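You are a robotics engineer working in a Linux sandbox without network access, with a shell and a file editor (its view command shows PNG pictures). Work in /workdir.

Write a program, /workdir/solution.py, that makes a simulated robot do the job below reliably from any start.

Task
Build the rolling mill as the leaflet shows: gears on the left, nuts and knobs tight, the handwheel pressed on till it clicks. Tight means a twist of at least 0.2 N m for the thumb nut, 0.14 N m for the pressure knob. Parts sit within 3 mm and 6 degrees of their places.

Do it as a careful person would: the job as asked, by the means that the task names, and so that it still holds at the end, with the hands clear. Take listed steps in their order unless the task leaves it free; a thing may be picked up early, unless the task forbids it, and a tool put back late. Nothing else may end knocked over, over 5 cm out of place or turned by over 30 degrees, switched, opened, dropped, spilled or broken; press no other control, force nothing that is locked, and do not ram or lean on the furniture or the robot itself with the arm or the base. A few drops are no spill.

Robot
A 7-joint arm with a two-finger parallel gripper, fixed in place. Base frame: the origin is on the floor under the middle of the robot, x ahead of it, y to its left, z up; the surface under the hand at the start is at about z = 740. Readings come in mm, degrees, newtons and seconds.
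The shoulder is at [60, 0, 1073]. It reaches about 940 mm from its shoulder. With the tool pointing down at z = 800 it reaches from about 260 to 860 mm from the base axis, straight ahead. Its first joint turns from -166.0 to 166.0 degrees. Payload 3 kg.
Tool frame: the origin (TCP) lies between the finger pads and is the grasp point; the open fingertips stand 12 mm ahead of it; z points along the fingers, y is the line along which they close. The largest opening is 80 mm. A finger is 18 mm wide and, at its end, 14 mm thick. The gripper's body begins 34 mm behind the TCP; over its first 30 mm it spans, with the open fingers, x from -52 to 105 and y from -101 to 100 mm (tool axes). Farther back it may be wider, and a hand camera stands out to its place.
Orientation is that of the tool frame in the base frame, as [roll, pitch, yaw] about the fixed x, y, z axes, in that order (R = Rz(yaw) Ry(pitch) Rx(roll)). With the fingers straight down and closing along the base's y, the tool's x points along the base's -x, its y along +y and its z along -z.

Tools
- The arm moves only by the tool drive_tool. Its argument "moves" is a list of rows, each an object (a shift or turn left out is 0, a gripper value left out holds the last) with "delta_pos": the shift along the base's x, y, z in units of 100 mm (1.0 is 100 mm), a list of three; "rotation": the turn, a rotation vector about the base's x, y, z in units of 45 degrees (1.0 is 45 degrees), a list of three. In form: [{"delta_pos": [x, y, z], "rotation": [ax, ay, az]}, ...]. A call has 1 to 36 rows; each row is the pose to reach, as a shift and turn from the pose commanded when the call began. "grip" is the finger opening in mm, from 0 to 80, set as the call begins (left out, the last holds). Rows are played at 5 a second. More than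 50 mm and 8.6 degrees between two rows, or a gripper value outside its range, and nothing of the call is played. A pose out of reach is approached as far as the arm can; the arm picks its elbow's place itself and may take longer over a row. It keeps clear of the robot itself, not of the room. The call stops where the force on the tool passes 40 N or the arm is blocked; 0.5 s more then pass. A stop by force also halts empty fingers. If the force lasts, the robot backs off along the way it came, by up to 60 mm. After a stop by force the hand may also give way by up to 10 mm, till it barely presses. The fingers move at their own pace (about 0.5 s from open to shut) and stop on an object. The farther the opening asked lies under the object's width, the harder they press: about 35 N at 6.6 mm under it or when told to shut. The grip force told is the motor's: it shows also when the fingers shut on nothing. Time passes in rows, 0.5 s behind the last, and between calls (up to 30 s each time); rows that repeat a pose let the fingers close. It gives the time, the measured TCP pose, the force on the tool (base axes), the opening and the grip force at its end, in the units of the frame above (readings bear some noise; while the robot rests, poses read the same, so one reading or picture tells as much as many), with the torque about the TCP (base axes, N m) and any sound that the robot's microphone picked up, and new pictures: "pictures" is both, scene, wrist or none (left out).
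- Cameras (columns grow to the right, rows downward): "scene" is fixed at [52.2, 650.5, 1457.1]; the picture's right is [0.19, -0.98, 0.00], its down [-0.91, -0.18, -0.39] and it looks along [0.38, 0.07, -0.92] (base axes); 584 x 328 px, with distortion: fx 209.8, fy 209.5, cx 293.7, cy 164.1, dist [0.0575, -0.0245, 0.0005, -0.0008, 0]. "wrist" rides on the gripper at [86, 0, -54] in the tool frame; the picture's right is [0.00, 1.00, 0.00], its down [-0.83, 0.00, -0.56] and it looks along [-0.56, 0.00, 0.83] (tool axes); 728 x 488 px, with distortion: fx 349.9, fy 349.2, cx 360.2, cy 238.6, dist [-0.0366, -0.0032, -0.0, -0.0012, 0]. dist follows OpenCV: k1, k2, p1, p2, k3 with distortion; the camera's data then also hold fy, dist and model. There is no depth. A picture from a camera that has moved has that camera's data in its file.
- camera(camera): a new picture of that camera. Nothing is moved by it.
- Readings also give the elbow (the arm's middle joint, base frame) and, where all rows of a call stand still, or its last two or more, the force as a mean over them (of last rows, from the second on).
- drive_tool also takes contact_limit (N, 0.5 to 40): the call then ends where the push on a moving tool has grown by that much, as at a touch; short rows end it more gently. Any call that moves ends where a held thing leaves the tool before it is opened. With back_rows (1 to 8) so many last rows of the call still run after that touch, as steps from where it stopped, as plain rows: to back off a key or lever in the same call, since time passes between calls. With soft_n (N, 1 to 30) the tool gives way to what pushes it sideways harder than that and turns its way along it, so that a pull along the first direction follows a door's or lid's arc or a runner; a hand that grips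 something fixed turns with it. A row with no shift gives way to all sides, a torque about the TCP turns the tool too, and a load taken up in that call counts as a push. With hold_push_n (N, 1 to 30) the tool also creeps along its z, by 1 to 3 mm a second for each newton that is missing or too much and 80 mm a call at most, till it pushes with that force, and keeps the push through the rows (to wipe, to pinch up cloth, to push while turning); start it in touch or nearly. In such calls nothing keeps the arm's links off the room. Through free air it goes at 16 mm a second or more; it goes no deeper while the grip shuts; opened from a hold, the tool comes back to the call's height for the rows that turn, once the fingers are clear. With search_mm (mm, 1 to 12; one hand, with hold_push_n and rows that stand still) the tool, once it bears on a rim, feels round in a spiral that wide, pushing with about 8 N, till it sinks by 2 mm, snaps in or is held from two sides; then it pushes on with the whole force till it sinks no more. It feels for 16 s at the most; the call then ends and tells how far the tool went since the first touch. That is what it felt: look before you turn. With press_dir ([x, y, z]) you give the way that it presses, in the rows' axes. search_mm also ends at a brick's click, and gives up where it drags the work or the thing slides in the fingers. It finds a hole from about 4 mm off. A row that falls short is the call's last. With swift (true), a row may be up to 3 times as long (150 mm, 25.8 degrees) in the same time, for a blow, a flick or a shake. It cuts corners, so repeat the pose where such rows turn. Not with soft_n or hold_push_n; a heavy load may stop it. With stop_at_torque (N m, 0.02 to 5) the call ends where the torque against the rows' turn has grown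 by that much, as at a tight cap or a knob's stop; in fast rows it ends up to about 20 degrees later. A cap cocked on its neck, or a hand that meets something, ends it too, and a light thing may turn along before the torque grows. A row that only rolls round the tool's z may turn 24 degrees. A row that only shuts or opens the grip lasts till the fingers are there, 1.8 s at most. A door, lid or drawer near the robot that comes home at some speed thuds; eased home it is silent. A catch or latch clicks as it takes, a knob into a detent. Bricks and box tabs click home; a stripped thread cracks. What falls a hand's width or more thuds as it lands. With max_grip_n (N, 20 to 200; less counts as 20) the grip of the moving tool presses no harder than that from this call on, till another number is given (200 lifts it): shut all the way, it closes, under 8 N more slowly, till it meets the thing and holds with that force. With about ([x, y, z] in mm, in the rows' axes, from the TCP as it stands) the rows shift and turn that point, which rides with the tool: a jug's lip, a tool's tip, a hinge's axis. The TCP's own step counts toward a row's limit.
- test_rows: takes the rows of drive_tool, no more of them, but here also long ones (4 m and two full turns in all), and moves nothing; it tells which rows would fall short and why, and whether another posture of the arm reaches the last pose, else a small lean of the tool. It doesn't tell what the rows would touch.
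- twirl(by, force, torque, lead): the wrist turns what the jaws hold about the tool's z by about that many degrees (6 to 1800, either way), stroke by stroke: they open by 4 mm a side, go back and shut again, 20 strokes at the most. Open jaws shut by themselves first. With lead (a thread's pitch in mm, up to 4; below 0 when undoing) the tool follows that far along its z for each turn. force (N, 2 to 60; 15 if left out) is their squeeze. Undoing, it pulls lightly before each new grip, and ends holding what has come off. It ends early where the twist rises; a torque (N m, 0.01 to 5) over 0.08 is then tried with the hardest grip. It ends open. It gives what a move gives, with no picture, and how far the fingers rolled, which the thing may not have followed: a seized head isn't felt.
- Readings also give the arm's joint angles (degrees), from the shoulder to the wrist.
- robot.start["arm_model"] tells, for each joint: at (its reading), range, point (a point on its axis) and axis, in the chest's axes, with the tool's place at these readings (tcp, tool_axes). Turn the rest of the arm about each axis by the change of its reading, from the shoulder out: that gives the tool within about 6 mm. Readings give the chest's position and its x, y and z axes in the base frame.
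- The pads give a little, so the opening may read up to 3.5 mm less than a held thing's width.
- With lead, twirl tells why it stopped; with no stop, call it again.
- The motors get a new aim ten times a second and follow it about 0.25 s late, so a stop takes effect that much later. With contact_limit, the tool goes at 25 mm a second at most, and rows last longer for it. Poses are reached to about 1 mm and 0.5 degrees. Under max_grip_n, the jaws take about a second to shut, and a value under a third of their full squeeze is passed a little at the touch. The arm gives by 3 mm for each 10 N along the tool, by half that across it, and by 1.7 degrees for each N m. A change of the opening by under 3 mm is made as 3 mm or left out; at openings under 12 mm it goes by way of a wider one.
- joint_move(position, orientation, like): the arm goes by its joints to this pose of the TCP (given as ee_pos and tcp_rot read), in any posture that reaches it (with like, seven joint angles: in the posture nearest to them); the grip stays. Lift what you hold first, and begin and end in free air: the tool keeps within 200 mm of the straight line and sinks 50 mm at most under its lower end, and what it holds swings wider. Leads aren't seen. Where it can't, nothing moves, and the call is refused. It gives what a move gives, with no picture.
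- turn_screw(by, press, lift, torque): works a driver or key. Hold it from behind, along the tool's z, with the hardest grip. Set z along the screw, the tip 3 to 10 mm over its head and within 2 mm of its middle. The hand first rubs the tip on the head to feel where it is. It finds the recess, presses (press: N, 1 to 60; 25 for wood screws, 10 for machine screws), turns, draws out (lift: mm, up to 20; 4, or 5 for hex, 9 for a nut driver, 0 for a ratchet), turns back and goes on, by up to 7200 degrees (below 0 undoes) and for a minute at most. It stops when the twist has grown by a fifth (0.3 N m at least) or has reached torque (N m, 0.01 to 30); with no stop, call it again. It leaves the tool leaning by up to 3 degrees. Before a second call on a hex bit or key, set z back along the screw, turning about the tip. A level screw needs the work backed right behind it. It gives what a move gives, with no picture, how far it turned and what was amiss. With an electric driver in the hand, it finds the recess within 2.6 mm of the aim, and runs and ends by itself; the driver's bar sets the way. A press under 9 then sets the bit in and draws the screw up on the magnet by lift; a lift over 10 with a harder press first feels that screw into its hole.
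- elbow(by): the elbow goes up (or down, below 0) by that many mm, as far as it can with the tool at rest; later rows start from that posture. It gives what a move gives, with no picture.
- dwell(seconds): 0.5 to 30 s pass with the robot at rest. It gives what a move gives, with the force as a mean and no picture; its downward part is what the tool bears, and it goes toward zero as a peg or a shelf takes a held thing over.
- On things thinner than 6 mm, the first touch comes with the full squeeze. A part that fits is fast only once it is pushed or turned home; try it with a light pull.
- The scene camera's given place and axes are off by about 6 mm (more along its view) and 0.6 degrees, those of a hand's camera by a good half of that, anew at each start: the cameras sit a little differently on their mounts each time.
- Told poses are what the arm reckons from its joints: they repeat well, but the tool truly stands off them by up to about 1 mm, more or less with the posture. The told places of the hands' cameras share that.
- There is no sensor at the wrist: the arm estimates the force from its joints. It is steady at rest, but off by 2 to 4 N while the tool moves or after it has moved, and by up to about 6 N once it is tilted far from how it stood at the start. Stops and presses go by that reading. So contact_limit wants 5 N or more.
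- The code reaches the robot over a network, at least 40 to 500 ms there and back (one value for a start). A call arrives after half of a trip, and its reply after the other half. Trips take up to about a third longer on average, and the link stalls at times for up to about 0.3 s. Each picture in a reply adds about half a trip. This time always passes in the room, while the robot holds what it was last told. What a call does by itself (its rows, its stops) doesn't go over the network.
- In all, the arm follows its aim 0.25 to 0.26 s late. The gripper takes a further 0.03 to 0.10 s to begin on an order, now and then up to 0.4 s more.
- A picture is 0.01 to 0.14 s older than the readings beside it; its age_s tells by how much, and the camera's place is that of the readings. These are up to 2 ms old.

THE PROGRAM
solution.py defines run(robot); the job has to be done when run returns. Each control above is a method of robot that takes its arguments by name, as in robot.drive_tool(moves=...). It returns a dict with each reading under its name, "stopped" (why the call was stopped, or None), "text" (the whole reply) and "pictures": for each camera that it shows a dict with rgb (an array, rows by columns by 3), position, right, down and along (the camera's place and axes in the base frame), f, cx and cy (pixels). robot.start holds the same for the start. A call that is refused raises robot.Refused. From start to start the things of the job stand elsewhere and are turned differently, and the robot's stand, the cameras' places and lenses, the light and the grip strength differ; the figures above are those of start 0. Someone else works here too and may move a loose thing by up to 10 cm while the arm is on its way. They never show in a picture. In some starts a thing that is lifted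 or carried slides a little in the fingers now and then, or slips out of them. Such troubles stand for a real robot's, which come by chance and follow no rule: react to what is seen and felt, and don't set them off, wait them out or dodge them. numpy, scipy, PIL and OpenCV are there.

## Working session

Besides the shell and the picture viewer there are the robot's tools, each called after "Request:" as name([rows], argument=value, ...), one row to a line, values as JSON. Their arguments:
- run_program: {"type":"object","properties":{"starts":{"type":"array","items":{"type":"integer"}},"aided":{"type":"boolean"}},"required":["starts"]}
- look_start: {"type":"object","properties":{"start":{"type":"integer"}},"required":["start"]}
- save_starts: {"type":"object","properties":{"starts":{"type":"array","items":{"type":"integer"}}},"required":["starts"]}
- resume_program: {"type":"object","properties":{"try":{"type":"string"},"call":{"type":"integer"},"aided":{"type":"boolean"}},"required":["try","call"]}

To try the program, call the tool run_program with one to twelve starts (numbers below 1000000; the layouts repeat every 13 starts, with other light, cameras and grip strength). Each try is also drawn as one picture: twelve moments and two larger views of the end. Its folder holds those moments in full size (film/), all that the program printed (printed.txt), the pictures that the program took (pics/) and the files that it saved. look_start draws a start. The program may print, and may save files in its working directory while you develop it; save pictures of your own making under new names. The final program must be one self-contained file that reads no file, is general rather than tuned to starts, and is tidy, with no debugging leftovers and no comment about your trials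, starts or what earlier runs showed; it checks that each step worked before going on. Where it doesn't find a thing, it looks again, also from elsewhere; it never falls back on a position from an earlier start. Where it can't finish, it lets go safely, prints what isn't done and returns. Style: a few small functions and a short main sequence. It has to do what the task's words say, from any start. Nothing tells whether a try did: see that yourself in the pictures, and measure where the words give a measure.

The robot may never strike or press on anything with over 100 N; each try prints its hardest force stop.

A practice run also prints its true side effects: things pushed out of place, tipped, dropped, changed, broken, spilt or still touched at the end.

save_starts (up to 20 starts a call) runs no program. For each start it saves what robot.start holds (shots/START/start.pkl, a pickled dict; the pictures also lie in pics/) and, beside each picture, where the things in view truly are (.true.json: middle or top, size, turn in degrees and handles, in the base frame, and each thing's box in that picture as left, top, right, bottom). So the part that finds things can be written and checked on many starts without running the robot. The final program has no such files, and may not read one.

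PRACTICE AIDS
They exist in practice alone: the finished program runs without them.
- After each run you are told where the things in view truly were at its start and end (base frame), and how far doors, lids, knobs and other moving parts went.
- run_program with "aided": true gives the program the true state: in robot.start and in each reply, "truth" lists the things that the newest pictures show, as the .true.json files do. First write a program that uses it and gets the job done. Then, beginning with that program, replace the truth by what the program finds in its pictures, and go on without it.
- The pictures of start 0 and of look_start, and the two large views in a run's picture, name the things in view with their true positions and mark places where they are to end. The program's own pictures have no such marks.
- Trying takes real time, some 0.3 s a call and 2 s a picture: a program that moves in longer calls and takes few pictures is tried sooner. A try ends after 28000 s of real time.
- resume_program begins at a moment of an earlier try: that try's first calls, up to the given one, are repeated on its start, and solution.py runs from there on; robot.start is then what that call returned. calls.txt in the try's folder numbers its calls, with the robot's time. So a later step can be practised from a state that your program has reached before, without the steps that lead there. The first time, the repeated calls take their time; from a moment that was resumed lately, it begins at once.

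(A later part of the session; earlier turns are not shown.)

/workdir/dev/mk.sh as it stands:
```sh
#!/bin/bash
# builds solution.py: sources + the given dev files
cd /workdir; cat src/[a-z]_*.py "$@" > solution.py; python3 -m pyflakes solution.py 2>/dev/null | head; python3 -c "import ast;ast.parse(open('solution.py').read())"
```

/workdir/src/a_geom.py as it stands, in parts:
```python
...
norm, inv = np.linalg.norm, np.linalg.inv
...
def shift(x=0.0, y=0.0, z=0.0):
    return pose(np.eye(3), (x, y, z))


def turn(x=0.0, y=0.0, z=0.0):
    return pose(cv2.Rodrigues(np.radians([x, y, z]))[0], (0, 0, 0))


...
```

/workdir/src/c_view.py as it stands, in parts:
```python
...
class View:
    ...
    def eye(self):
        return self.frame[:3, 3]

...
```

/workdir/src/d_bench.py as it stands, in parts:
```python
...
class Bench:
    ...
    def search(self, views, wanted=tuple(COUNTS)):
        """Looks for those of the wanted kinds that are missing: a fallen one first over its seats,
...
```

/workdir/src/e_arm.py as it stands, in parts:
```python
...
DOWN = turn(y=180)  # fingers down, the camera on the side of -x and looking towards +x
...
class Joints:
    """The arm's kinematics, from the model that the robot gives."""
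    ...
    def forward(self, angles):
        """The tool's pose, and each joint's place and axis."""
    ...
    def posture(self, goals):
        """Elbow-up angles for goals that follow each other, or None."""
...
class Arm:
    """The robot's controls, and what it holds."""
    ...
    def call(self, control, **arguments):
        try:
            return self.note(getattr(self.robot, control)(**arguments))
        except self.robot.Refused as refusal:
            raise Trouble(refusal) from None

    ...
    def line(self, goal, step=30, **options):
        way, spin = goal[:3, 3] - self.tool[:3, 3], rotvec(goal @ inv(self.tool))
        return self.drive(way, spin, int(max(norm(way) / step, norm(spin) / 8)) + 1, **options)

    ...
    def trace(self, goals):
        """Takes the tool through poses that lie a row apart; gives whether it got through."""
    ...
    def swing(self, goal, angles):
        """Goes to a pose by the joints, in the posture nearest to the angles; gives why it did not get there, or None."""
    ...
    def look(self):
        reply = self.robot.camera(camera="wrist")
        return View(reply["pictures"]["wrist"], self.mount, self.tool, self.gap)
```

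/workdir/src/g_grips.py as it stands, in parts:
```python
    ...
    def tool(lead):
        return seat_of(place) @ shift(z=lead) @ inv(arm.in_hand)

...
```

Request:
run_program(starts=[46,70,72,73,74,75,76,77,78,79,80,81])

```text
start 46: the program ran to its end; ended at 141 s after 241 calls; force stops 0; side effects: none; picture: runs/044_start46/film.png
truly, at the start (base frame, mm): short bearing middle [4.0, 583.0, 749.0], turned 66.0 degrees; tall bearing middle [92.0, 638.0, 756.0], turned -35.0 degrees; black bearing middle [356.0, 629.0, 754.0], turned -76.0 degrees; short bearing middle [238.0, 388.0, 749.0], turned -116.0 degrees; tall bearing middle [225.0, 474.0, 756.0], turned 49.0 degrees; black bearing middle [290.0, 249.0, 754.0], turned -127.0 degrees; grooved roller middle [141.0, 731.0, 764.0], turned 29.0 degrees; plain roller middle [210.0, 761.0, 764.0], turned -148.0 degrees; mill bridge middle [434.0, 536.0, 756.0], turned -77.0 degrees; thumb nut middle [84.0, 496.0, 747.0], turned -107.0 degrees; pressure knob middle [355.0, 191.0, 752.0], turned -98.0 degrees; thumb nut middle [114.0, 453.0, 747.0], turned 135.0 degrees; pressure knob middle [469.0, 393.0, 752.0], turned 117.0 degrees; red handwheel middle [320.0, 432.0, 758.0], turned -65.0 degrees
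truly, at the end (base frame, mm): short bearing middle [4.0, 583.0, 749.0], turned 66.0 degrees; tall bearing middle [92.0, 638.0, 756.0], turned -35.0 degrees; black bearing middle [356.0, 629.0, 754.0], turned -76.0 degrees; short bearing middle [238.0, 388.0, 749.0], turned -116.0 degrees; tall bearing middle [225.0, 474.0, 756.0], turned 49.0 degrees; black bearing middle [290.0, 249.0, 754.0], turned -127.0 degrees; grooved roller middle [141.0, 731.0, 764.0], turned 29.0 degrees; plain roller middle [210.0, 761.0, 764.0], turned -148.0 degrees; mill bridge middle [434.0, 536.0, 756.0], turned -77.0 degrees; thumb nut middle [84.0, 496.0, 747.0], turned -107.0 degrees; pressure knob middle [355.0, 191.0, 752.0], turned -98.0 degrees; thumb nut middle [114.0, 453.0, 747.0], turned 135.0 degrees; pressure knob middle [469.0, 393.0, 752.0], turned 117.0 degrees; red handwheel middle [320.0, 432.0, 758.0], turned -65.0 degrees
Trying again: the arm falls short.
Trying again: the arm falls short.
Trying again: the arm falls short.
Trying again: the arm falls short.
Trying again: the arm falls short.
Trying again: the arm falls short.
Trying again: the arm falls short.
Trying again: the arm falls short.
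Trying again: the arm falls short.
Trying again: the arm falls short.
Trying again: the arm falls short.
Trying again: the arm falls short.
Stopped: the mill's base could not be made out. Not mounted: short bearing, short bearing, grooved roller, tall bearing, tall bearing, plain roller, black bearing, black bearing, bridge, thumb nut, thumb nut, pressure knob, pressure knob, handwheel.
calls 241 pics 0 cpu 2 t 141

start 70: the program ran to its end; ended at 2277 s after 1135 calls; force stops 0; side effects: none; picture: runs/044_start70/film.png
truly, at the start (base frame, mm): short bearing middle [8.0, 572.0, 749.0], turned -85.0 degrees; tall bearing middle [174.0, 474.0, 756.0], turned -116.0 degrees; black bearing middle [327.0, 653.0, 754.0], turned 65.0 degrees; short bearing middle [420.0, 634.0, 749.0], turned 79.0 degrees; tall bearing middle [289.0, 330.0, 756.0], turned 65.0 degrees; black bearing middle [233.0, 443.0, 754.0], turned -26.0 degrees; grooved roller middle [125.0, 747.0, 764.0], turned 52.0 degrees; plain roller middle [176.0, 802.0, 764.0], turned -124.0 degrees; mill bridge middle [467.0, 508.0, 756.0], turned -68.0 degrees; thumb nut middle [68.0, 551.0, 747.0], turned 107.0 degrees; pressure knob middle [431.0, 200.0, 752.0], turned 32.0 degrees; thumb nut middle [38.0, 486.0, 747.0], turned -57.0 degrees; pressure knob middle [450.0, 300.0, 770.0], turned -35.0 degrees; red handwheel middle [347.0, 405.0, 758.0], turned -25.0 degrees
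truly, at the end (base frame, mm): black bearing middle [292.0, 529.0, 831.0], turned -45.0 degrees; mill bridge middle [258.0, 563.0, 862.0], turned -45.0 degrees; thumb nut middle [310.0, 547.0, 865.0], turned -159.0 degrees; pressure knob middle [225.0, 597.0, 871.0], turned 59.0 degrees; thumb nut middle [206.0, 577.0, 865.0], turned 43.0 degrees; pressure knob middle [291.0, 529.0, 871.0], turned 111.0 degrees; red handwheel middle [317.0, 504.0, 816.0], turned -135.0 degrees; screw holder middle [432.0, 272.0, 748.0], turned -35.0 degrees; leaflet middle [472.0, 775.0, 873.0], turned -44.0 degrees; roller rest middle [150.0, 774.0, 746.0], turned -34.0 degrees
Trying again: the pressure knob did not find its way into the screw holder.
The rolling mill is built.
calls 1135 pics 100 cpu 132 t 2277

start 72: the program ran to its end; ended at 1863 s after 952 calls; force stops 0; side effects: none; picture: runs/044_start72/film.png
truly, at the start (base frame, mm): short bearing middle [4.0, 583.0, 749.0], turned 66.0 degrees; tall bearing middle [93.0, 638.0, 756.0], turned -35.0 degrees; black bearing middle [357.0, 629.0, 754.0], turned -76.0 degrees; short bearing middle [238.0, 388.0, 749.0], turned -116.0 degrees; tall bearing middle [226.0, 474.0, 756.0], turned 49.0 degrees; black bearing middle [290.0, 249.0, 754.0], turned -127.0 degrees; grooved roller middle [142.0, 731.0, 764.0], turned 29.0 degrees; plain roller middle [210.0, 761.0, 764.0], turned -148.0 degrees; mill bridge middle [434.0, 536.0, 756.0], turned -78.0 degrees; thumb nut middle [84.0, 496.0, 747.0], turned -107.0 degrees; pressure knob middle [355.0, 191.0, 752.0], turned -98.0 degrees; thumb nut middle [114.0, 453.0, 747.0], turned 135.0 degrees; pressure knob middle [469.0, 393.0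, 752.0], turned 117.0 degrees; red handwheel middle [320.0, 431.0, 758.0], turned -65.0 degrees; screw holder middle [512.0, 356.0, 748.0], turned -45.0 degrees
truly, at the end (base frame, mm): black bearing middle [292.0, 529.0, 831.0], turned 135.0 degrees; mill bridge middle [258.0, 563.0, 862.0], turned 135.0 degrees; thumb nut middle [206.0, 577.0, 865.0], turned -3.0 degrees; pressure knob middle [225.0, 597.0, 871.0], turned 161.0 degrees; thumb nut middle [310.0, 547.0, 865.0], turned -120.0 degrees; pressure knob middle [292.0, 530.0, 871.0], turned -72.0 degrees; red handwheel middle [317.0, 504.0, 816.0], turned -135.0 degrees; screw holder middle [512.0, 357.0, 748.0], turned -44.0 degrees; leaflet middle [464.0, 794.0, 873.0], turned -49.0 degrees; roller rest middle [176.0, 746.0, 746.0], turned -57.0 degrees
The rolling mill is built.
calls 952 pics 92 cpu 121 t 1863

start 73: the program ran to its end; ended at 2588 s after 1322 calls; force stops 1, the hardest at 40 N; side effects: none; picture: runs/044_start73/film.png
truly, at the start (base frame, mm): short bearing middle [508.0, 543.0, 749.0], turned 71.0 degrees; tall bearing middle [694.0, 259.0, 756.0], turned -115.0 degrees; black bearing middle [385.0, 397.0, 754.0], turned -129.0 degrees; short bearing middle [393.0, 78.0, 749.0], turned -81.0 degrees; tall bearing middle [728.0, 161.0, 756.0], turned -103.0 degrees; black bearing middle [450.0, -65.0, 754.0], turned 174.0 degrees; grooved roller middle [621.0, 413.0, 764.0], turned -16.0 degrees; plain roller middle [691.0, 385.0, 764.0], turned 167.0 degrees; mill bridge middle [687.0, -59.0, 756.0], turned -175.0 degrees; thumb nut middle [514.0, 284.0, 747.0], turned -120.0 degrees; pressure knob middle [553.0, -97.0, 752.0], turned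 -128.0 degrees; thumb nut middle [479.0, 158.0, 747.0], turned -71.0 degrees; pressure knob middle [714.0, -252.0, 752.0], turned -37.0 degrees; red handwheel middle [530.0, 6.0, 758.0], turned -80.0 degrees; screw holder middle [620.0, -140.0, 748.0], turned -90.0 degrees
truly, at the end (base frame, mm): black bearing middle [580.0, 118.0, 831.0], turned -90.0 degrees; mill bridge middle [581.0, 165.0, 862.0], turned -90.0 degrees; thumb nut middle [553.0, 212.0, 865.0], turned -24.0 degrees; pressure knob middle [581.0, 118.0, 871.0], turned 53.0 degrees; thumb nut middle [606.0, 118.0, 865.0], turned 85.0 degrees; pressure knob middle [581.0, 212.0, 871.0], turned 145.0 degrees; red handwheel middle [580.0, 80.0, 816.0], turned -180.0 degrees; screw holder middle [619.0, -139.0, 748.0], turned -89.0 degrees; leaflet middle [897.0, 259.0, 873.0], turned -90.0 degrees; roller rest middle [656.0, 399.0, 746.0], turned -103.0 degrees
Trying again: the short bearing slipped out of the fingers.
Trying again: the short bearing is no longer where it was.
Trying again: the black bearing slipped out of the fingers.
Trying again: the thumb nut slipped out of the fingers.
Trying again: the pressure knob slipped out of the fingers.
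Trying again: the pressure knob lies where the hand cannot take it.
Trying again: the pressure knob lies where the hand cannot take it.
Trying again: the pressure knob is no longer where it was.
Trying again: the fingers did not close on the pressure knob.
Trying again: the fingers did not close on the pressure knob.
Trying again: the fingers did not close on the pressure knob.
Trying again: the fingers did not close on the pressure knob.
Trying again: the fingers did not close on the pressure knob.
Trying again: the fingers did not close on the pressure knob.
Trying again: the fingers did not close on the pressure knob.
Trying again: the fingers did not close on the pressure knob.
The rolling mill is built.
calls 1322 pics 209 cpu 543 t 2588

start 74: the program ran to its end; ended at 2278 s after 1348 calls; force stops 0; side effects: none; picture: runs/044_start74/film.png
truly, at the start (base frame, mm): short bearing middle [446.0, 419.0, 749.0], turned 161.0 degrees; tall bearing middle [726.0, 301.0, 756.0], turned 178.0 degrees; black bearing middle [490.0, 516.0, 754.0], turned -174.0 degrees; short bearing middle [383.0, 358.0, 749.0], turned -124.0 degrees; tall bearing middle [478.0, 342.0, 756.0], turned -31.0 degrees; black bearing middle [426.0, -28.0, 754.0], turned -96.0 degrees; grooved roller middle [602.0, 540.0, 764.0], turned -3.0 degrees; plain roller middle [677.0, 529.0, 764.0], turned 180.0 degrees; mill bridge middle [682.0, 105.0, 756.0], turned -175.0 degrees; thumb nut middle [393.0, 455.0, 747.0], turned -155.0 degrees; pressure knob middle [559.0, 32.0, 759.0], turned 72.0 degrees; thumb nut middle [440.0, 210.0, 747.0], turned 69.0 degrees; pressure knob middle [613.0, -45.0, 770.0], turned -118.0 degrees; red handwheel middle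 [533.0, 139.0, 758.0], turned -116.0 degrees
truly, at the end (base frame, mm): black bearing middle [581.0, 268.0, 831.0], turned 90.0 degrees; grooved roller middle [580.0, 321.0, 784.0], turned 180.0 degrees; plain roller middle [580.0, 310.0, 817.0], turned 180.0 degrees; mill bridge middle [581.0, 316.0, 862.0], turned -90.0 degrees; thumb nut middle [554.0, 362.0, 865.0], turned -63.0 degrees; pressure knob middle [581.0, 363.0, 871.0], turned -82.0 degrees; thumb nut middle [607.0, 268.0, 865.0], turned 178.0 degrees; pressure knob middle [581.0, 268.0, 871.0], turned 39.0 degrees; red handwheel middle [580.0, 232.0, 816.0], turned -180.0 degrees; screw holder middle [584.0, -30.0, 748.0], turned -118.0 degrees; leaflet middle [891.0, 366.0, 873.0], turned -92.0 degrees; roller rest middle [639.0, 535.0, 746.0], turned -90.0 degrees
Trying again: the pressure knob is no longer where it was.
Trying again: the pressure knob did not go into its place.
Trying again: the pressure knob did not go into its place.
The rolling mill is built.
calls 1348 pics 110 cpu 129 t 2278

start 75: the program ran to its end; ended at 1755 s after 892 calls; force stops 0; side effects: none; picture: runs/044_start75/film.png
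truly, at the start (base frame, mm): short bearing middle [546.0, 627.0, 749.0], turned 111.0 degrees; tall bearing middle [375.0, 229.0, 756.0], turned 6.0 degrees; black bearing middle [707.0, 482.0, 754.0], turned 0.0 degrees; short bearing middle [683.0, 194.0, 749.0], turned -52.0 degrees; tall bearing middle [738.0, 320.0, 756.0], turned 46.0 degrees; black bearing middle [789.0, -31.0, 754.0], turned 89.0 degrees; grooved roller middle [523.0, 435.0, 764.0], turned 28.0 degrees; plain roller middle [592.0, 464.0, 764.0], turned -149.0 degrees; mill bridge middle [625.0, 105.0, 756.0], turned -5.0 degrees; thumb nut middle [391.0, 312.0, 747.0], turned -63.0 degrees; pressure knob middle [419.0, -92.0, 752.0], turned 177.0 degrees; thumb nut middle [474.0, 304.0, 747.0], turned -19.0 degrees; pressure knob middle [702.0, -130.0, 752.0], turned -86.0 degrees; red handwheel middle [429.0, 105.0, 758.0], turned -34.0 degrees; roller rest middle [557.0, 450.0, 746.0], turned -58.0 degrees
truly, at the end (base frame, mm): black bearing middle [581.0, 218.0, 831.0], turned 90.0 degrees; grooved roller middle [580.0, 271.0, 783.0], turned 0.0 degrees; plain roller middle [580.0, 260.0, 816.0], turned 180.0 degrees; mill bridge middle [579.0, 266.0, 862.0], turned 90.0 degrees; thumb nut middle [554.0, 312.0, 865.0], turned 40.0 degrees; pressure knob middle [579.0, 313.0, 871.0], turned 89.0 degrees; thumb nut middle [607.0, 218.0, 865.0], turned 143.0 degrees; pressure knob middle [579.0, 218.0, 871.0], turned 67.0 degrees; red handwheel middle [580.0, 182.0, 816.0], turned 180.0 degrees; screw holder middle [620.0, -40.0, 748.0], turned -90.0 degrees; leaflet middle [898.0, 226.0, 873.0], turned -89.0 degrees; roller rest middle [557.0, 450.0, 746.0], turned -58.0 degrees
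Trying again: the short bearing is no longer where it was.
The rolling mill is built.
calls 892 pics 100 cpu 119 t 1755

start 76: the program ran to its end; ended at 1822 s after 967 calls; force stops 0; side effects: none; picture: runs/044_start76/film.png
truly, at the start (base frame, mm): short bearing middle [348.0, 407.0, 749.0], turned -80.0 degrees; tall bearing middle [408.0, 723.0, 756.0], turned -119.0 degrees; black bearing middle [370.0, 561.0, 754.0], turned 109.0 degrees; short bearing middle [387.0, 287.0, 749.0], turned -124.0 degrees; tall bearing middle [642.0, 382.0, 756.0], turned -59.0 degrees; black bearing middle [396.0, 226.0, 754.0], turned 160.0 degrees; grooved roller middle [512.0, 621.0, 764.0], turned -7.0 degrees; plain roller middle [585.0, 605.0, 764.0], turned 176.0 degrees; mill bridge middle [622.0, 225.0, 756.0], turned -91.0 degrees; thumb nut middle [425.0, 477.0, 747.0], turned 166.0 degrees; pressure knob middle [510.0, 17.0, 752.0], turned 163.0 degrees; thumb nut middle [434.0, 399.0, 747.0], turned -109.0 degrees; pressure knob middle [752.0, 140.0, 752.0], turned 152.0 degrees; red handwheel middle [490.0, 214.0, 758.0], turned 94.0 degrees
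truly, at the end (base frame, mm): black bearing middle [530.0, 368.0, 831.0], turned 90.0 degrees; mill bridge middle [531.0, 416.0, 862.0], turned -90.0 degrees; thumb nut middle [503.0, 462.0, 865.0], turned -10.0 degrees; pressure knob middle [531.0, 463.0, 871.0], turned 87.0 degrees; thumb nut middle [556.0, 368.0, 865.0], turned 90.0 degrees; pressure knob middle [531.0, 369.0, 871.0], turned 68.0 degrees; red handwheel middle [530.0, 332.0, 817.0], turned 0.0 degrees; screw holder middle [571.0, 109.0, 748.0], turned -91.0 degrees; leaflet middle [822.0, 480.0, 873.0], turned -85.0 degrees; roller rest middle [549.0, 613.0, 746.0], turned -94.0 degrees
Trying again: the tall bearing slipped out of the fingers.
Trying again: no free way leads there.
The rolling mill is built.
calls 967 pics 112 cpu 151 t 1822

start 77: the program ran to its end; ended at 797 s after 214 calls; force stops 0; side effects: none; picture: runs/044_start77/film.png
truly, at the start (base frame, mm): short bearing middle [647.0, 270.0, 749.0], turned 158.0 degrees; tall bearing middle [691.0, 187.0, 756.0], turned 56.0 degrees; black bearing middle [559.0, 369.0, 754.0], turned -90.0 degrees; short bearing middle [349.0, -161.0, 749.0], turned 108.0 degrees; tall bearing middle [350.0, -46.0, 756.0], turned -64.0 degrees; black bearing middle [707.0, 99.0, 754.0], turned -64.0 degrees; grooved roller middle [411.0, 376.0, 764.0], turned 1.0 degrees; plain roller middle [485.0, 369.0, 764.0], turned -176.0 degrees; mill bridge middle [609.0, 5.0, 756.0], turned -89.0 degrees; thumb nut middle [387.0, 134.0, 747.0], turned 126.0 degrees; pressure knob middle [520.0, -234.0, 752.0], turned -102.0 degrees; thumb nut middle [328.0, 163.0, 747.0], turned 57.0 degrees; pressure knob middle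 [714.0, -129.0, 752.0], turned 69.0 degrees; red handwheel middle [453.0, -39.0, 758.0], turned -89.0 degrees; screw holder middle [570.0, -140.0, 748.0], turned -90.0 degrees
truly, at the end (base frame, mm): short bearing middle [530.0, 117.0, 776.0], turned 90.0 degrees; tall bearing middle [691.0, 187.0, 756.0], turned 56.0 degrees; black bearing middle [559.0, 369.0, 754.0], turned -90.0 degrees; short bearing middle [518.0, 178.0, 763.0], turned -50.0 degrees; tall bearing middle [350.0, -46.0, 756.0], turned -64.0 degrees; black bearing middle [707.0, 99.0, 754.0], turned -64.0 degrees; grooved roller middle [411.0, 376.0, 764.0], turned 1.0 degrees; plain roller middle [485.0, 369.0, 764.0], turned -176.0 degrees; mill bridge middle [609.0, 5.0, 756.0], turned -89.0 degrees; thumb nut middle [387.0, 134.0, 747.0], turned 126.0 degrees; pressure knob middle [520.0, -234.0, 752.0], turned -102.0 degrees; thumb nut middle [328.0, 163.0, 747.0], turned 57.0 degrees; pressure knob middle [714.0, -129.0, 752.0], turned 69.0 degrees; red handwheel middle [453.0, -39.0, 758.0], turned -89.0 degrees; roller rest middle [448.0, 373.0, 746.0], turned -86.0 degrees; screw holder middle [570.0, -140.0, 748.0], turned -90.0 degrees
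Trying again: the short bearing slipped out of the fingers.
Trying again: the short bearing lies where the hand cannot take it.
Trying again: the short bearing lies where the hand cannot take it.
Trying again: the short bearing lies where the hand cannot take it.
Trying again: the short bearing lies where the hand cannot take it.
Trying again: the short bearing lies where the hand cannot take it.
Trying again: the short bearing lies where the hand cannot take it.
Trying again: the short bearing lies where the hand cannot take it.
Trying again: the short bearing lies where the hand cannot take it.
Trying again: the short bearing lies where the hand cannot take it.
Trying again: the short bearing lies where the hand cannot take it.
Trying again: the short bearing lies where the hand cannot take it.
Stopped: the short bearing could not be mounted. Not mounted: short bearing, grooved roller, tall bearing, tall bearing, plain roller, black bearing, black bearing, bridge, thumb nut, thumb nut, pressure knob, pressure knob, handwheel.
calls 214 pics 65 cpu 2544 t 797

start 78: the program ran to its end; ended at 2025 s after 938 calls; force stops 1, the hardest at 40 N; side effects: none; picture: runs/044_start78/film.png
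truly, at the start (base frame, mm): short bearing middle [250.0, 831.0, 749.0], turned -142.0 degrees; tall bearing middle [65.0, 647.0, 756.0], turned -52.0 degrees; black bearing middle [-76.0, 704.0, 754.0], turned 150.0 degrees; short bearing middle [226.0, 322.0, 749.0], turned -58.0 degrees; tall bearing middle [206.0, 433.0, 756.0], turned -19.0 degrees; black bearing middle [512.0, 303.0, 754.0], turned 148.0 degrees; grooved roller middle [18.0, 767.0, 764.0], turned 46.0 degrees; plain roller middle [74.0, 817.0, 764.0], turned -130.0 degrees; mill bridge middle [413.0, 551.0, 756.0], turned -122.0 degrees; thumb nut middle [90.0, 700.0, 747.0], turned 140.0 degrees; pressure knob middle [390.0, 264.0, 752.0], turned -55.0 degrees; thumb nut middle [47.0, 547.0, 747.0], turned -38.0 degrees; pressure knob middle [514.0, 486.0, 752.0], turned -130.0 degrees; red handwheel middle [317.0, 400.0, 758.0], turned -61.0 degrees
truly, at the end (base frame, mm): black bearing middle [256.0, 565.0, 831.0], turned 135.0 degrees; mill bridge middle [223.0, 599.0, 862.0], turned -45.0 degrees; thumb nut middle [275.0, 583.0, 865.0], turned -91.0 degrees; pressure knob middle [189.0, 632.0, 871.0], turned 115.0 degrees; thumb nut middle [170.0, 612.0, 865.0], turned 51.0 degrees; pressure knob middle [256.0, 565.0, 871.0], turned -71.0 degrees; red handwheel middle [282.0, 539.0, 816.0], turned -135.0 degrees; screw holder middle [467.0, 410.0, 748.0], turned -45.0 degrees; leaflet middle [433.0, 840.0, 873.0], turned -43.0 degrees
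The rolling mill is built.
calls 938 pics 95 cpu 108 t 2025

start 79: the program ran to its end; ended at 1779 s after 916 calls; force stops 0; side effects: none; picture: runs/044_start79/film.png
truly, at the start (base frame, mm): short bearing middle [53.0, 701.0, 749.0], turned 70.0 degrees; tall bearing middle [150.0, 595.0, 756.0], turned -148.0 degrees; black bearing middle [396.0, 743.0, 754.0], turned -68.0 degrees; short bearing middle [554.0, 315.0, 749.0], turned 151.0 degrees; tall bearing middle [460.0, 349.0, 756.0], turned 38.0 degrees; black bearing middle [493.0, 207.0, 754.0], turned 112.0 degrees; grooved roller middle [154.0, 771.0, 764.0], turned 39.0 degrees; plain roller middle [217.0, 812.0, 764.0], turned -138.0 degrees; mill bridge middle [536.0, 573.0, 756.0], turned 48.0 degrees; thumb nut middle [199.0, 524.0, 747.0], turned -148.0 degrees; pressure knob middle [681.0, 284.0, 752.0], turned -40.0 degrees; thumb nut middle [245.0, 591.0, 747.0], turned 14.0 degrees; pressure knob middle [727.0, 554.0, 752.0], turned -3.0 degrees; red handwheel middle [445.0, 483.0, 758.0], turned -46.0 degrees
truly, at the end (base frame, mm): black bearing middle [397.0, 564.0, 831.0], turned -45.0 degrees; mill bridge middle [365.0, 598.0, 862.0], turned 135.0 degrees; thumb nut middle [312.0, 612.0, 865.0], turned -40.0 degrees; pressure knob middle [331.0, 632.0, 871.0], turned 140.0 degrees; thumb nut middle [416.0, 583.0, 865.0], turned -113.0 degrees; pressure knob middle [398.0, 565.0, 871.0], turned 133.0 degrees; red handwheel middle [423.0, 539.0, 816.0], turned -135.0 degrees; leaflet middle [553.0, 831.0, 873.0], turned -43.0 degrees; roller rest middle [186.0, 792.0, 746.0], turned -48.0 degrees
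Trying again: the tall bearing is no longer where it was.
Trying again: the pressure knob did not go into the screw holder.
The rolling mill is built.
calls 916 pics 101 cpu 129 t 1779

start 80: the program ran to its end; ended at 1696 s after 824 calls; force stops 0; side effects: none; picture: runs/044_start80/film.png
truly, at the start (base frame, mm): short bearing middle [194.0, 453.0, 749.0], turned -64.0 degrees; tall bearing middle [78.0, 657.0, 756.0], turned 87.0 degrees; black bearing middle [-29.0, 723.0, 754.0], turned -103.0 degrees; short bearing middle [135.0, 487.0, 749.0], turned -24.0 degrees; tall bearing middle [256.0, 276.0, 756.0], turned -129.0 degrees; black bearing middle [403.0, 269.0, 754.0], turned 143.0 degrees; grooved roller middle [151.0, 702.0, 764.0], turned 54.0 degrees; plain roller middle [200.0, 758.0, 764.0], turned -123.0 degrees; mill bridge middle [445.0, 501.0, 756.0], turned 94.0 degrees; thumb nut middle [79.0, 524.0, 747.0], turned -63.0 degrees; pressure knob middle [462.0, 355.0, 770.0], turned -47.0 degrees; thumb nut middle [295.0, 408.0, 747.0], turned -38.0 degrees; pressure knob middle [509.0, 291.0, 752.0], turned -116.0 degrees; red handwheel middle [346.0, 338.0, 758.0], turned -144.0 degrees; screw holder middle [488.0, 379.0, 748.0], turned -47.0 degrees
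truly, at the end (base frame, mm): black bearing middle [224.0, 596.0, 831.0], turned 135.0 degrees; black bearing middle [292.0, 529.0, 831.0], turned 135.0 degrees; grooved roller middle [254.0, 566.0, 784.0], turned -135.0 degrees; plain roller middle [262.0, 559.0, 817.0], turned -135.0 degrees; mill bridge middle [258.0, 563.0, 862.0], turned 135.0 degrees; thumb nut middle [206.0, 577.0, 865.0], turned 45.0 degrees; pressure knob middle [291.0, 529.0, 871.0], turned 117.0 degrees; thumb nut middle [310.0, 548.0, 865.0], turned 91.0 degrees; pressure knob middle [225.0, 596.0, 871.0], turned 126.0 degrees; red handwheel middle [317.0, 504.0, 816.0], turned 45.0 degrees; screw holder middle [488.0, 379.0, 748.0], turned -47.0 degrees; leaflet middle [508.0, 749.0, 873.0], turned -49.0 degrees; roller rest middle [175.0, 729.0, 746.0], turned -33.0 degrees
Trying again: the tall bearing is no longer where it was.
The rolling mill is built.
calls 824 pics 85 cpu 105 t 1696

start 81: the program ran to its end; ended at 2248 s after 1271 calls; force stops 0; side effects: none; picture: runs/044_start81/film.png
truly, at the start (base frame, mm): short bearing middle [153.0, 596.0, 749.0], turned -169.0 degrees; tall bearing middle [28.0, 700.0, 756.0], turned 53.0 degrees; black bearing middle [83.0, 630.0, 754.0], turned 126.0 degrees; short bearing middle [638.0, 559.0, 749.0], turned -154.0 degrees; tall bearing middle [439.0, 308.0, 756.0], turned 69.0 degrees; black bearing middle [521.0, 497.0, 754.0], turned 97.0 degrees; grooved roller middle [101.0, 765.0, 764.0], turned 26.0 degrees; plain roller middle [171.0, 791.0, 764.0], turned -151.0 degrees; mill bridge middle [470.0, 556.0, 756.0], turned 41.0 degrees; thumb nut middle [108.0, 477.0, 747.0], turned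 -84.0 degrees; pressure knob middle [548.0, 318.0, 752.0], turned -54.0 degrees; thumb nut middle [203.0, 572.0, 747.0], turned -138.0 degrees; pressure knob middle [610.0, 490.0, 770.0], turned -49.0 degrees; red handwheel middle [347.0, 402.0, 758.0], turned -30.0 degrees
truly, at the end (base frame, mm): grooved roller middle [289.0, 602.0, 784.0], turned 45.0 degrees; plain roller middle [297.0, 594.0, 817.0], turned -135.0 degrees; mill bridge middle [294.0, 598.0, 862.0], turned 135.0 degrees; thumb nut middle [241.0, 612.0, 865.0], turned 24.0 degrees; pressure knob middle [261.0, 632.0, 871.0], turned 108.0 degrees; thumb nut middle [346.0, 583.0, 865.0], turned 52.0 degrees; pressure knob middle [328.0, 565.0, 871.0], turned 111.0 degrees; red handwheel middle [352.0, 539.0, 816.0], turned -135.0 degrees; screw holder middle [584.0, 468.0, 748.0], turned -48.0 degrees; leaflet middle [504.0, 786.0, 873.0], turned -46.0 degrees; roller rest middle [137.0, 779.0, 746.0], turned -61.0 degrees
Trying again: the pressure knob did not go into its place.
Trying again: the pressure knob slipped out of the fingers.
Trying again: the fingers did not close on the pressure knob.
Trying again: the fingers did not close on the pressure knob.
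Trying again: the fingers did not close on the pressure knob.
The rolling mill is built.
calls 1271 pics 129 cpu 162 t 2248
```

```bash
cd /workdir; cp -r src old/src_044; sed -e 's/^ *//' -e 's/  */ /g' -e 's/\[ /[/g' -e 's/F \[[^]]*\] //' runs/044_start46/log.txt | cut -c1-220 | head -24
```

```text
> find_mill 
> unwind 
. 1 0s j [-171.8 372.8 1146.4] q63,-35,48,129,26,78,100 it found no way there; nothing moved
. 2 2s d5 [-224.8 458.2 1146. ] t0 g 80.0 q21,-54,72,108,50,93,86 
. 3 2s j [-224.8 458.2 1146. ] q21,-54,72,108,50,93,86 it found no way there; nothing moved
. 4 5s d5 [-274.5 539. 1146.3] t0 g 80.0 q0,-61,80,85,61,101,89 
. 5 5s j [-274.5 539. 1146.3] q0,-61,80,85,61,101,89 it found no way there; nothing moved
. 6 6s d2 [-275.4 539.6 1146.4] t0 g 80.0 q-0,-62,79,85,63,102,89 
< unwind cpu0.0
> unwind 
. 7 6s j [-275.4 539.6 1146.4] q-0,-62,79,85,63,102,89 it found no way there; nothing moved
. 8 7s d2 [-276.3 540. 1146.3] t0 g 80.0 q-1,-62,79,85,63,102,89 
. 9 7s j [-276.3 540. 1146.3] q-1,-62,79,85,63,102,89 it found no way there; nothing moved
. 10 8s d2 [-276.3 540. 1146.3] t0 g 80.0 q-1,-62,79,85,63,102,89 
. 11 8s j [-276.3 540. 1146.3] q-1,-62,79,85,63,102,89 it found no way there; nothing moved
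. 12 10s d2 [-276.3 540. 1146.3] t0 g 80.0 q-1,-62,79,85,63,102,89 
< unwind cpu0.0
. 13 14s d21 [-71.7 561.5 1136.3] t17 g 80.0 q-3,-79,64,115,81,96,-77 
. 14 17s d21 [-16.4 554.5 1134.3] t23 g 80.0 q-7,-87,61,122,89,98,-124 
> unwind 
. 15 17s j [-16.4 554.5 1134.3] q-7,-87,61,122,89,98,-124 it found no way there; nothing moved
. 16 18s d4 [-18. 571.4 1134.3] t23 g 80.0 q-8,-83,63,119,87,95,-122 
. 17 18s j [-18. 571.4 1134.3] q-8,-83,63,119,87,95,-122 it found no way there; nothing moved
. 18 19s d3 [-18.4 572.8 1134.2] t23 g 80.0 q-8,-83,63,119,88,95,-122 
```

```bash
cd /workdir; grep -v '^ *\. ' runs/044_start73/log.txt | sed -n '/STEP 12/,$p' | grep -E "locate knob\[|plan_move |take |! (enter|insert|set)|STEP|set_down" | cut -c1-130 | head -70
```

```text
> mount knob [-47.5  -0.  156.5] STEP 12 at call 961
 < locate knob[410.   88.4  25.6] r3  cpu2.2
 > plan_move 
 < plan_move to [423.2 -80.   15.6]  cpu4.5
 > take w10 open 30 skew 0 cost 201
 < take tcp in part [ -2.5   0.  -29.4] pivot 162.1  cpu0.2
 > set_down 
 < set_down  cpu0.1
 < locate knob[422.1 -84.1  25.6] r3  cpu1.9
 > plan_move 
 < plan_move to [ 343.2 -100.    15.6]  cpu4.9
 > take w10 open 30 skew 0 cost 201
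 ! take the fingers did not close on the pressure knob
 < locate knob[421.9 -83.6  25.6] r3  cpu1.8
 > plan_move 
 < plan_move to [ 323.2 -100.    15.6]  cpu4.8
 > take w10 open 30 skew 0 cost 201
 ! take the fingers did not close on the pressure knob
 < locate knob[420.4 -83.8  25.6] r3  cpu1.8
 > plan_move 
 < plan_move to [ 323.2 -100.    15.6]  cpu4.7
 > take w10 open 30 skew 0 cost 201
 ! take the fingers did not close on the pressure knob
 < locate knob[420.1 -83.   25.6] r3  cpu1.9
 > plan_move 
 < plan_move to [ 323.2 -100.    15.6]  cpu5.5
 > take w10 open 30 skew 0 cost 201
 ! take the fingers did not close on the pressure knob
 < locate knob[420.4 -83.9  25.6] r3  cpu1.9
 > plan_move 
 < plan_move to [ 323.2 -100.    15.6]  cpu5.2
 > take w10 open 30 skew 0 cost 201
 ! take the fingers did not close on the pressure knob
 < locate knob[420.5 -83.9  25.6] r3  cpu1.8
 > plan_move 
 < plan_move to [ 323.2 -100.    15.6]  cpu5.2
 > take w10 open 30 skew 0 cost 201
 ! take the fingers did not close on the pressure knob
 < locate knob[419.9 -83.6  25.6] r3  cpu1.8
 > plan_move 
 < plan_move to [ 323.2 -100.    15.6]  cpu5.4
 > take w10 open 30 skew 0 cost 201
 ! take the fingers did not close on the pressure knob
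 < locate knob[419.7 -83.8  25.6] r3  cpu1.8
 > plan_move 
 < plan_move to [ 323.2 -100.    15.6]  cpu5.7
 > take w10 open 30 skew 0 cost 201
 ! take the fingers did not close on the pressure knob
 < locate knob[419.7 -84.1  25.6] r3  cpu1.8
 > plan_move 
 < plan_move to [ 323.2 -100.    15.6]  cpu5.9
 > take w10 open 30 skew 0 cost 201
 < take tcp in part [ -1.9   0.  -29.3] pivot 162.2  cpu0.2
 > set_down 
 < set_down  cpu0.1
 < locate knob[ 292.7 -103.2   18.5] r2  cpu2.0
 > plan_move 
 < plan_move to [304.5  74.1  55.5] holder cpu0.1
 > take w32.2 open 52.2 skew 0 cost 58
 < take tcp in part [-0.5  0.  -6. ] pivot 48.0  cpu0.5
 > set_down 
 < set_down  cpu0.5
 < locate knob[303.1  74.1  29.9] r0  cpu2.1
 > take w32.2 open 52.2 skew 0 cost 0
 < take tcp in part [ 0.4 -0.  -4.8] pivot 0.4  cpu0.3
> mount wheel [65.  0. 77.] STEP 13 at call 1288
 > take w23.5 open 43.5 skew 0 cost 0
 < take tcp in part [ 0.1 -0.  26.8] pivot 0.1  cpu0.3
```

View /workdir/runs/044_start46/film.png

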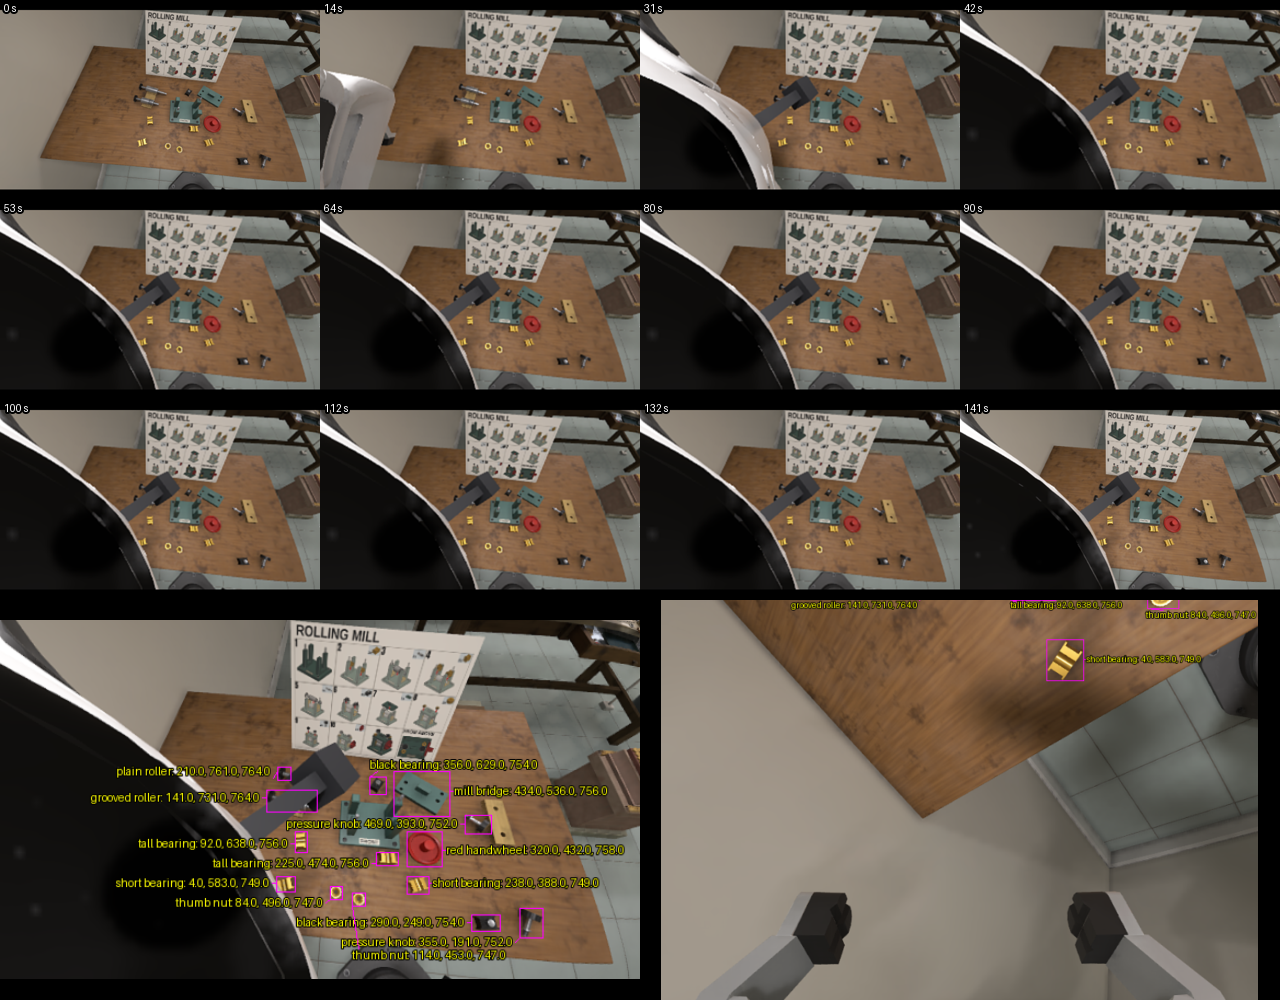

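```bash
cd /workdir; ls runs/044_start46/pics | head; python3 - <<'EOF'
import json,glob,numpy as np,pickle
for n in (46,72,70,52,31,67,43,26,202,66):
    fs=glob.glob(f'/workdir/runs/*_start{n}/pics/000_scene.json')
    if fs:
        j=json.load(open(sorted(fs)[-1])); p=np.array(j['position']); print(n,n%13,p,round(np.degrees(np.arctan2(p[1],p[0]-60))),round(np.hypot(p[0]-60,p[1])))
exec(open('/workdir/dev/lib.py').read())
s=pickle.load(open('/workdir/runs/044_start46/trace.pkl','rb'))['start']; J=Joints(s)
for q in ([63,-35,48,129,26,78,100],[21,-54,72,108,50,93,86],[0,-61,80,85,61,101,89],[-7,-87,61,122,89,98,-124]):
    t,P,A=J.forward(np.array(q,float)); print(q,'elbow',P[3].round(),'wrist',P[4].round(),P[6].round(),'tcp',t[:3,3].round())
EOF
```

```text
000_scene.json
000_scene.png
000_wrist.json
000_wrist.png
46 7 [  51.5  501.8 1297.1] 91 502
72 7 [ 397.8  648.9 1457.2] 62 732
70 5 [ 398.3  498.9 1458.5] 56 603
52 0 [ 397.2  649.  1457.4] 63 731
31 5 [ 397.  649. 1459.] 63 731
67 2 [ 219.3  500.9 1456.7] 72 526
43 4 [ 398.5  648.  1458.8] 62 731
26 0 [ 218.9  648.7 1456.9] 76 668
202 7 [ 220.6  649.2 1456.8] 76 669
66 1 [ 401.5 -496.  1458.4] -55 602
[63, -35, 48, 129, 26, 78, 100] elbow [ -56.  -94. 1364.] wrist [-155.  286. 1353.] [-169.  372. 1245.] tcp [-169.  371. 1145.]
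[21, -54, 72, 108, 50, 93, 86] elbow [-193.  -13. 1279.] wrist [-230.  371. 1354.] [-223.  459. 1247.] tcp [-222.  459. 1147.]
[0, -61, 80, 85, 61, 101, 89] elbow [-210.   81. 1239.] wrist [-279.  451. 1352.] [-278.  539. 1245.] tcp [-277.  539. 1145.]
[-7, -87, 61, 122, 89, 98, -124] elbow [-242.  109. 1130.] wrist [ -62.  413. 1301.] [ -12.  518. 1225.] tcp [ -19.  555. 1133.]
```

```bash
cd /workdir; python3 - <<'EOF'
import json,glob,numpy as np,pickle,collections,re
C=collections.defaultdict(list); seen={}
for f in glob.glob('/workdir/runs/*/pics/000_scene.json'):
    n=int(re.search(r'start(\d+)',f)[1]); seen[n]=json.load(open(f))['position']
for f in glob.glob('/workdir/shots/*/start.pkl'):
    s=pickle.load(open(f,'rb')); seen[int(f.split('/')[-2])]=s['pictures']['scene']['position']
for n,p in sorted(seen.items()): C[tuple(int(round(x/10)*10) for x in p)].append(n)
for k in sorted(C,key=lambda k:(k[2],k[1],k[0])): print(k,C[k])
EOF
for f in runs/04[14]*/log.txt; do echo $(echo $f | cut -c6-17) $(grep -c "> unwind" $f) $(grep -c "no way there" $f) $(grep -c "falls short" $f); done | tr '\n' ';'
```

```text
(60, -500, 1300) [75]
(50, 500, 1300) [36, 46]
(60, 500, 1300) [203]
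(220, 500, 1300) [21, 51, 60]
(50, 650, 1300) [25, 35, 38, 68, 80, 209]
(60, 650, 1300) [204]
(220, 650, 1300) [22, 48]
(400, 650, 1300) [50, 62]
(400, 500, 1450) [4]
(400, -650, 1460) [8, 47, 73]
(50, -500, 1460) [24, 37, 63, 77]
(220, -500, 1460) [6, 12, 19, 34, 201, 207]
(400, -500, 1460) [1, 18, 61, 64, 66, 216, 217]
(50, -490, 1460) [76]
(400, -490, 1460) [11]
(50, 500, 1460) [3, 56, 81, 205, 208, 210]
(220, 500, 1460) [67, 200]
(400, 500, 1460) [5, 10, 15, 16, 17, 49, 53, 55, 70, 74, 219]
(50, 650, 1460) [0, 13, 20, 39, 42, 65, 211, 212]
(220, 650, 1460) [7, 23, 26, 27, 29, 44, 45, 69, 202, 215]
(400, 650, 1460) [2, 9, 14, 28, 30, 31, 32, 33, 40, 41, 43, 52, 54, 57, 58, 71, 72, 78, 79, 206, 213, 214, 218]
041_start202 2 0 0;041_start46/ 24 48 8;041_start62/ 1 0 0;041_start63/ 1 0 0;041_start64/ 3 0 0;041_start65/ 1 0 0;041_start66/ 1 0 0;041_start67/ 2 0 0;041_start68/ 1 0 0;041_start69/ 1 0 0;041_start70/ 16 0 31;041_start71/ 1 0 0;044_start46/ 36 108 12;044_start70/ 3 0 0;044_start72/ 3 0 0;044_start73/ 9 0 0;044_start74/ 1 0 0;044_start75/ 2 0 0;044_start76/ 2 0 0;044_start77/ 4 0 0;044_start78/ 1 0 0;044_start79/ 1 0 0;044_start80/ 2 0 0;044_start81/ 1 0 0;
```

```bash
cd /workdir; cat > dev/x5.py <<'EOF'

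def run(robot):
    arm=Arm(robot); np.set_printoptions(precision=0,suppress=True)
    def show(tag): print(tag,arm.tool[:3,3],arm.angles,np.array(arm.reply['elbow']),arm.reply['stopped'] if 'stopped' in arm.reply else '')
    def home(b,reach,h,roll): return shift(*arm.joints.shoulder[:2], h) @ turn(z=b) @ shift(reach) @ turn(z=-roll) @ DOWN
    show('start')
    print(robot.test_rows(moves=[{'delta_pos':[3,1,0]}])['text'][:400])
    print('tiny', arm.swing(shift(z=10)@arm.tool, arm.angles)); show('tiny')
    arm.call('elbow',by=100); show('elbow'); print(arm.reply['text'][-300:])
    for b,reach,h,roll in ((75,480,1110,100),(100,480,1110,100),(75,480,1000,100),(75,480,1110,-170)):
        g=home(b,reach,h,roll); r=arm.swing(g,arm.joints.posture([g])[0]); print((b,reach,h,roll),r); show('')
EOF
dev/mk.sh dev/x5.py
```

```text
(no output)
```

Request:
run_program(starts=[46])

```text
start 46: the program ran to its end; ended at 3 s after 7 calls; force stops 0; side effects: none; picture: runs/045_start46/film.png
truly, at the start (base frame, mm): short bearing middle [4.0, 583.0, 749.0], turned 66.0 degrees; tall bearing middle [92.0, 638.0, 756.0], turned -35.0 degrees; black bearing middle [356.0, 629.0, 754.0], turned -76.0 degrees; short bearing middle [238.0, 388.0, 749.0], turned -116.0 degrees; tall bearing middle [225.0, 474.0, 756.0], turned 49.0 degrees; black bearing middle [290.0, 249.0, 754.0], turned -127.0 degrees; grooved roller middle [141.0, 731.0, 764.0], turned 29.0 degrees; plain roller middle [210.0, 761.0, 764.0], turned -148.0 degrees; mill bridge middle [434.0, 536.0, 756.0], turned -77.0 degrees; thumb nut middle [84.0, 496.0, 747.0], turned -107.0 degrees; pressure knob middle [355.0, 191.0, 752.0], turned -98.0 degrees; thumb nut middle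 [114.0, 453.0, 747.0], turned 135.0 degrees; pressure knob middle [469.0, 393.0, 752.0], turned 117.0 degrees; red handwheel middle [320.0, 432.0, 758.0], turned -65.0 degrees
truly, at the end (base frame, mm): short bearing middle [4.0, 583.0, 749.0], turned 66.0 degrees; tall bearing middle [92.0, 638.0, 756.0], turned -35.0 degrees; black bearing middle [356.0, 629.0, 754.0], turned -76.0 degrees; short bearing middle [238.0, 388.0, 749.0], turned -116.0 degrees; tall bearing middle [225.0, 474.0, 756.0], turned 49.0 degrees; black bearing middle [290.0, 249.0, 754.0], turned -127.0 degrees; grooved roller middle [141.0, 731.0, 764.0], turned 29.0 degrees; plain roller middle [210.0, 761.0, 764.0], turned -148.0 degrees; mill bridge middle [434.0, 536.0, 756.0], turned -77.0 degrees; thumb nut middle [84.0, 496.0, 747.0], turned -107.0 degrees; pressure knob middle [355.0, 191.0, 752.0], turned -98.0 degrees; thumb nut middle [114.0, 453.0, 747.0], turned 135.0 degrees; pressure knob middle [469.0, 393.0, 752.0], turned 117.0 degrees; red handwheel middle [320.0, 432.0, 758.0], turned -65.0 degrees
start [-172.  373. 1146.] [ 63. -35.  48. 129.  26.  78. 100.] [ -56.  -94. 1364.] None
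would fall short: row 1 (row 1: the arm would meet the robot's body; short by 213.0 mm and 0.0 degrees; another posture of the arm reaches the last pose)
tiny None
tiny [-172.  373. 1156.] [ 62. -36.  48. 128.  26.  79.  99.] [ -61.  -95. 1361.] None
elbow [-172.  373. 1156.] [ 65. -34.  46. 128.  25.  78. 100.] [ -50.  -92. 1367.] None
: [-0.1, 0.04, 0.13]
finger_gap: 80.0
finger_force: 0.2
joint angles: [64.8, -34.1, 46.5, 127.7, 24.6, 78.3, 100.5]
elbow: [-49.8, -92.0, 1367.1]
out of reach, approached as far as the arm can: row 1
chest position: [-0.1, -0.3, 1073.1]
chest axes: [[1.0, 0.0, 0.0], [0.0, 1.0, 0.0], [0.0, 0.0, 1.0]]
(75, 480, 1110, 100) it found no way there; nothing moved
 [-172.  373. 1156.] [ 65. -34.  46. 128.  25.  78. 100.] [ -50.  -92. 1367.] None
(100, 480, 1110, 100) it found no way there; nothing moved
 [-172.  373. 1156.] [ 65. -34.  46. 128.  25.  78. 100.] [ -50.  -92. 1367.] None
(75, 480, 1000, 100) it found no way there; nothing moved
 [-172.  373. 1156.] [ 65. -34.  46. 128.  25.  78. 100.] [ -50.  -92. 1367.] None
(75, 480, 1110, -170) it found no way there; nothing moved
 [-172.  373. 1156.] [ 65. -34.  46. 128.  25.  78. 100.] [ -50.  -92. 1367.] None
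```

```bash
cd /workdir; cat > dev/x5.py <<'EOF'

def run(robot):
    arm=Arm(robot); np.set_printoptions(precision=0,suppress=True)
    def t(*pts):
        r=robot.test_rows(moves=[{'delta_pos':[x/100 for x in p]} for p in pts]); print(pts, r['text'][:150].replace('\n',' '), )
    for dz in (100,0,-100,-200,-300):
        t((0,0,dz),(500,50,dz))
    t((0,-150,0),(500,-100,0))
    t((0,-100,-200),(500,-50,-200))
    t((0,250,0),(400,250,0))
    t((0,0,-600))
    g=turn(z=-60)@arm.tool
    r=robot.test_rows(moves=[{'delta_pos':[0,0,-2]}]); print({k:v for k,v in r.items() if k!='pictures'})
    # look at the camera and at the robot
    for k,(tgt) in enumerate(((51,502,1297),(60,100,1200))):
        pass
    arm.line(shift(z=-150)@arm.tool); print(arm.tool[:3,3],arm.angles)
    arm.line(turn(y=-50)@inv(shift(*arm.tool[:3,3]))@arm.tool+ (shift(*arm.tool[:3,3])-np.eye(4))); print(arm.tool[:3,3],arm.angles); arm.look()
EOF
dev/mk.sh dev/x5.py
```

```text
(no output)
```

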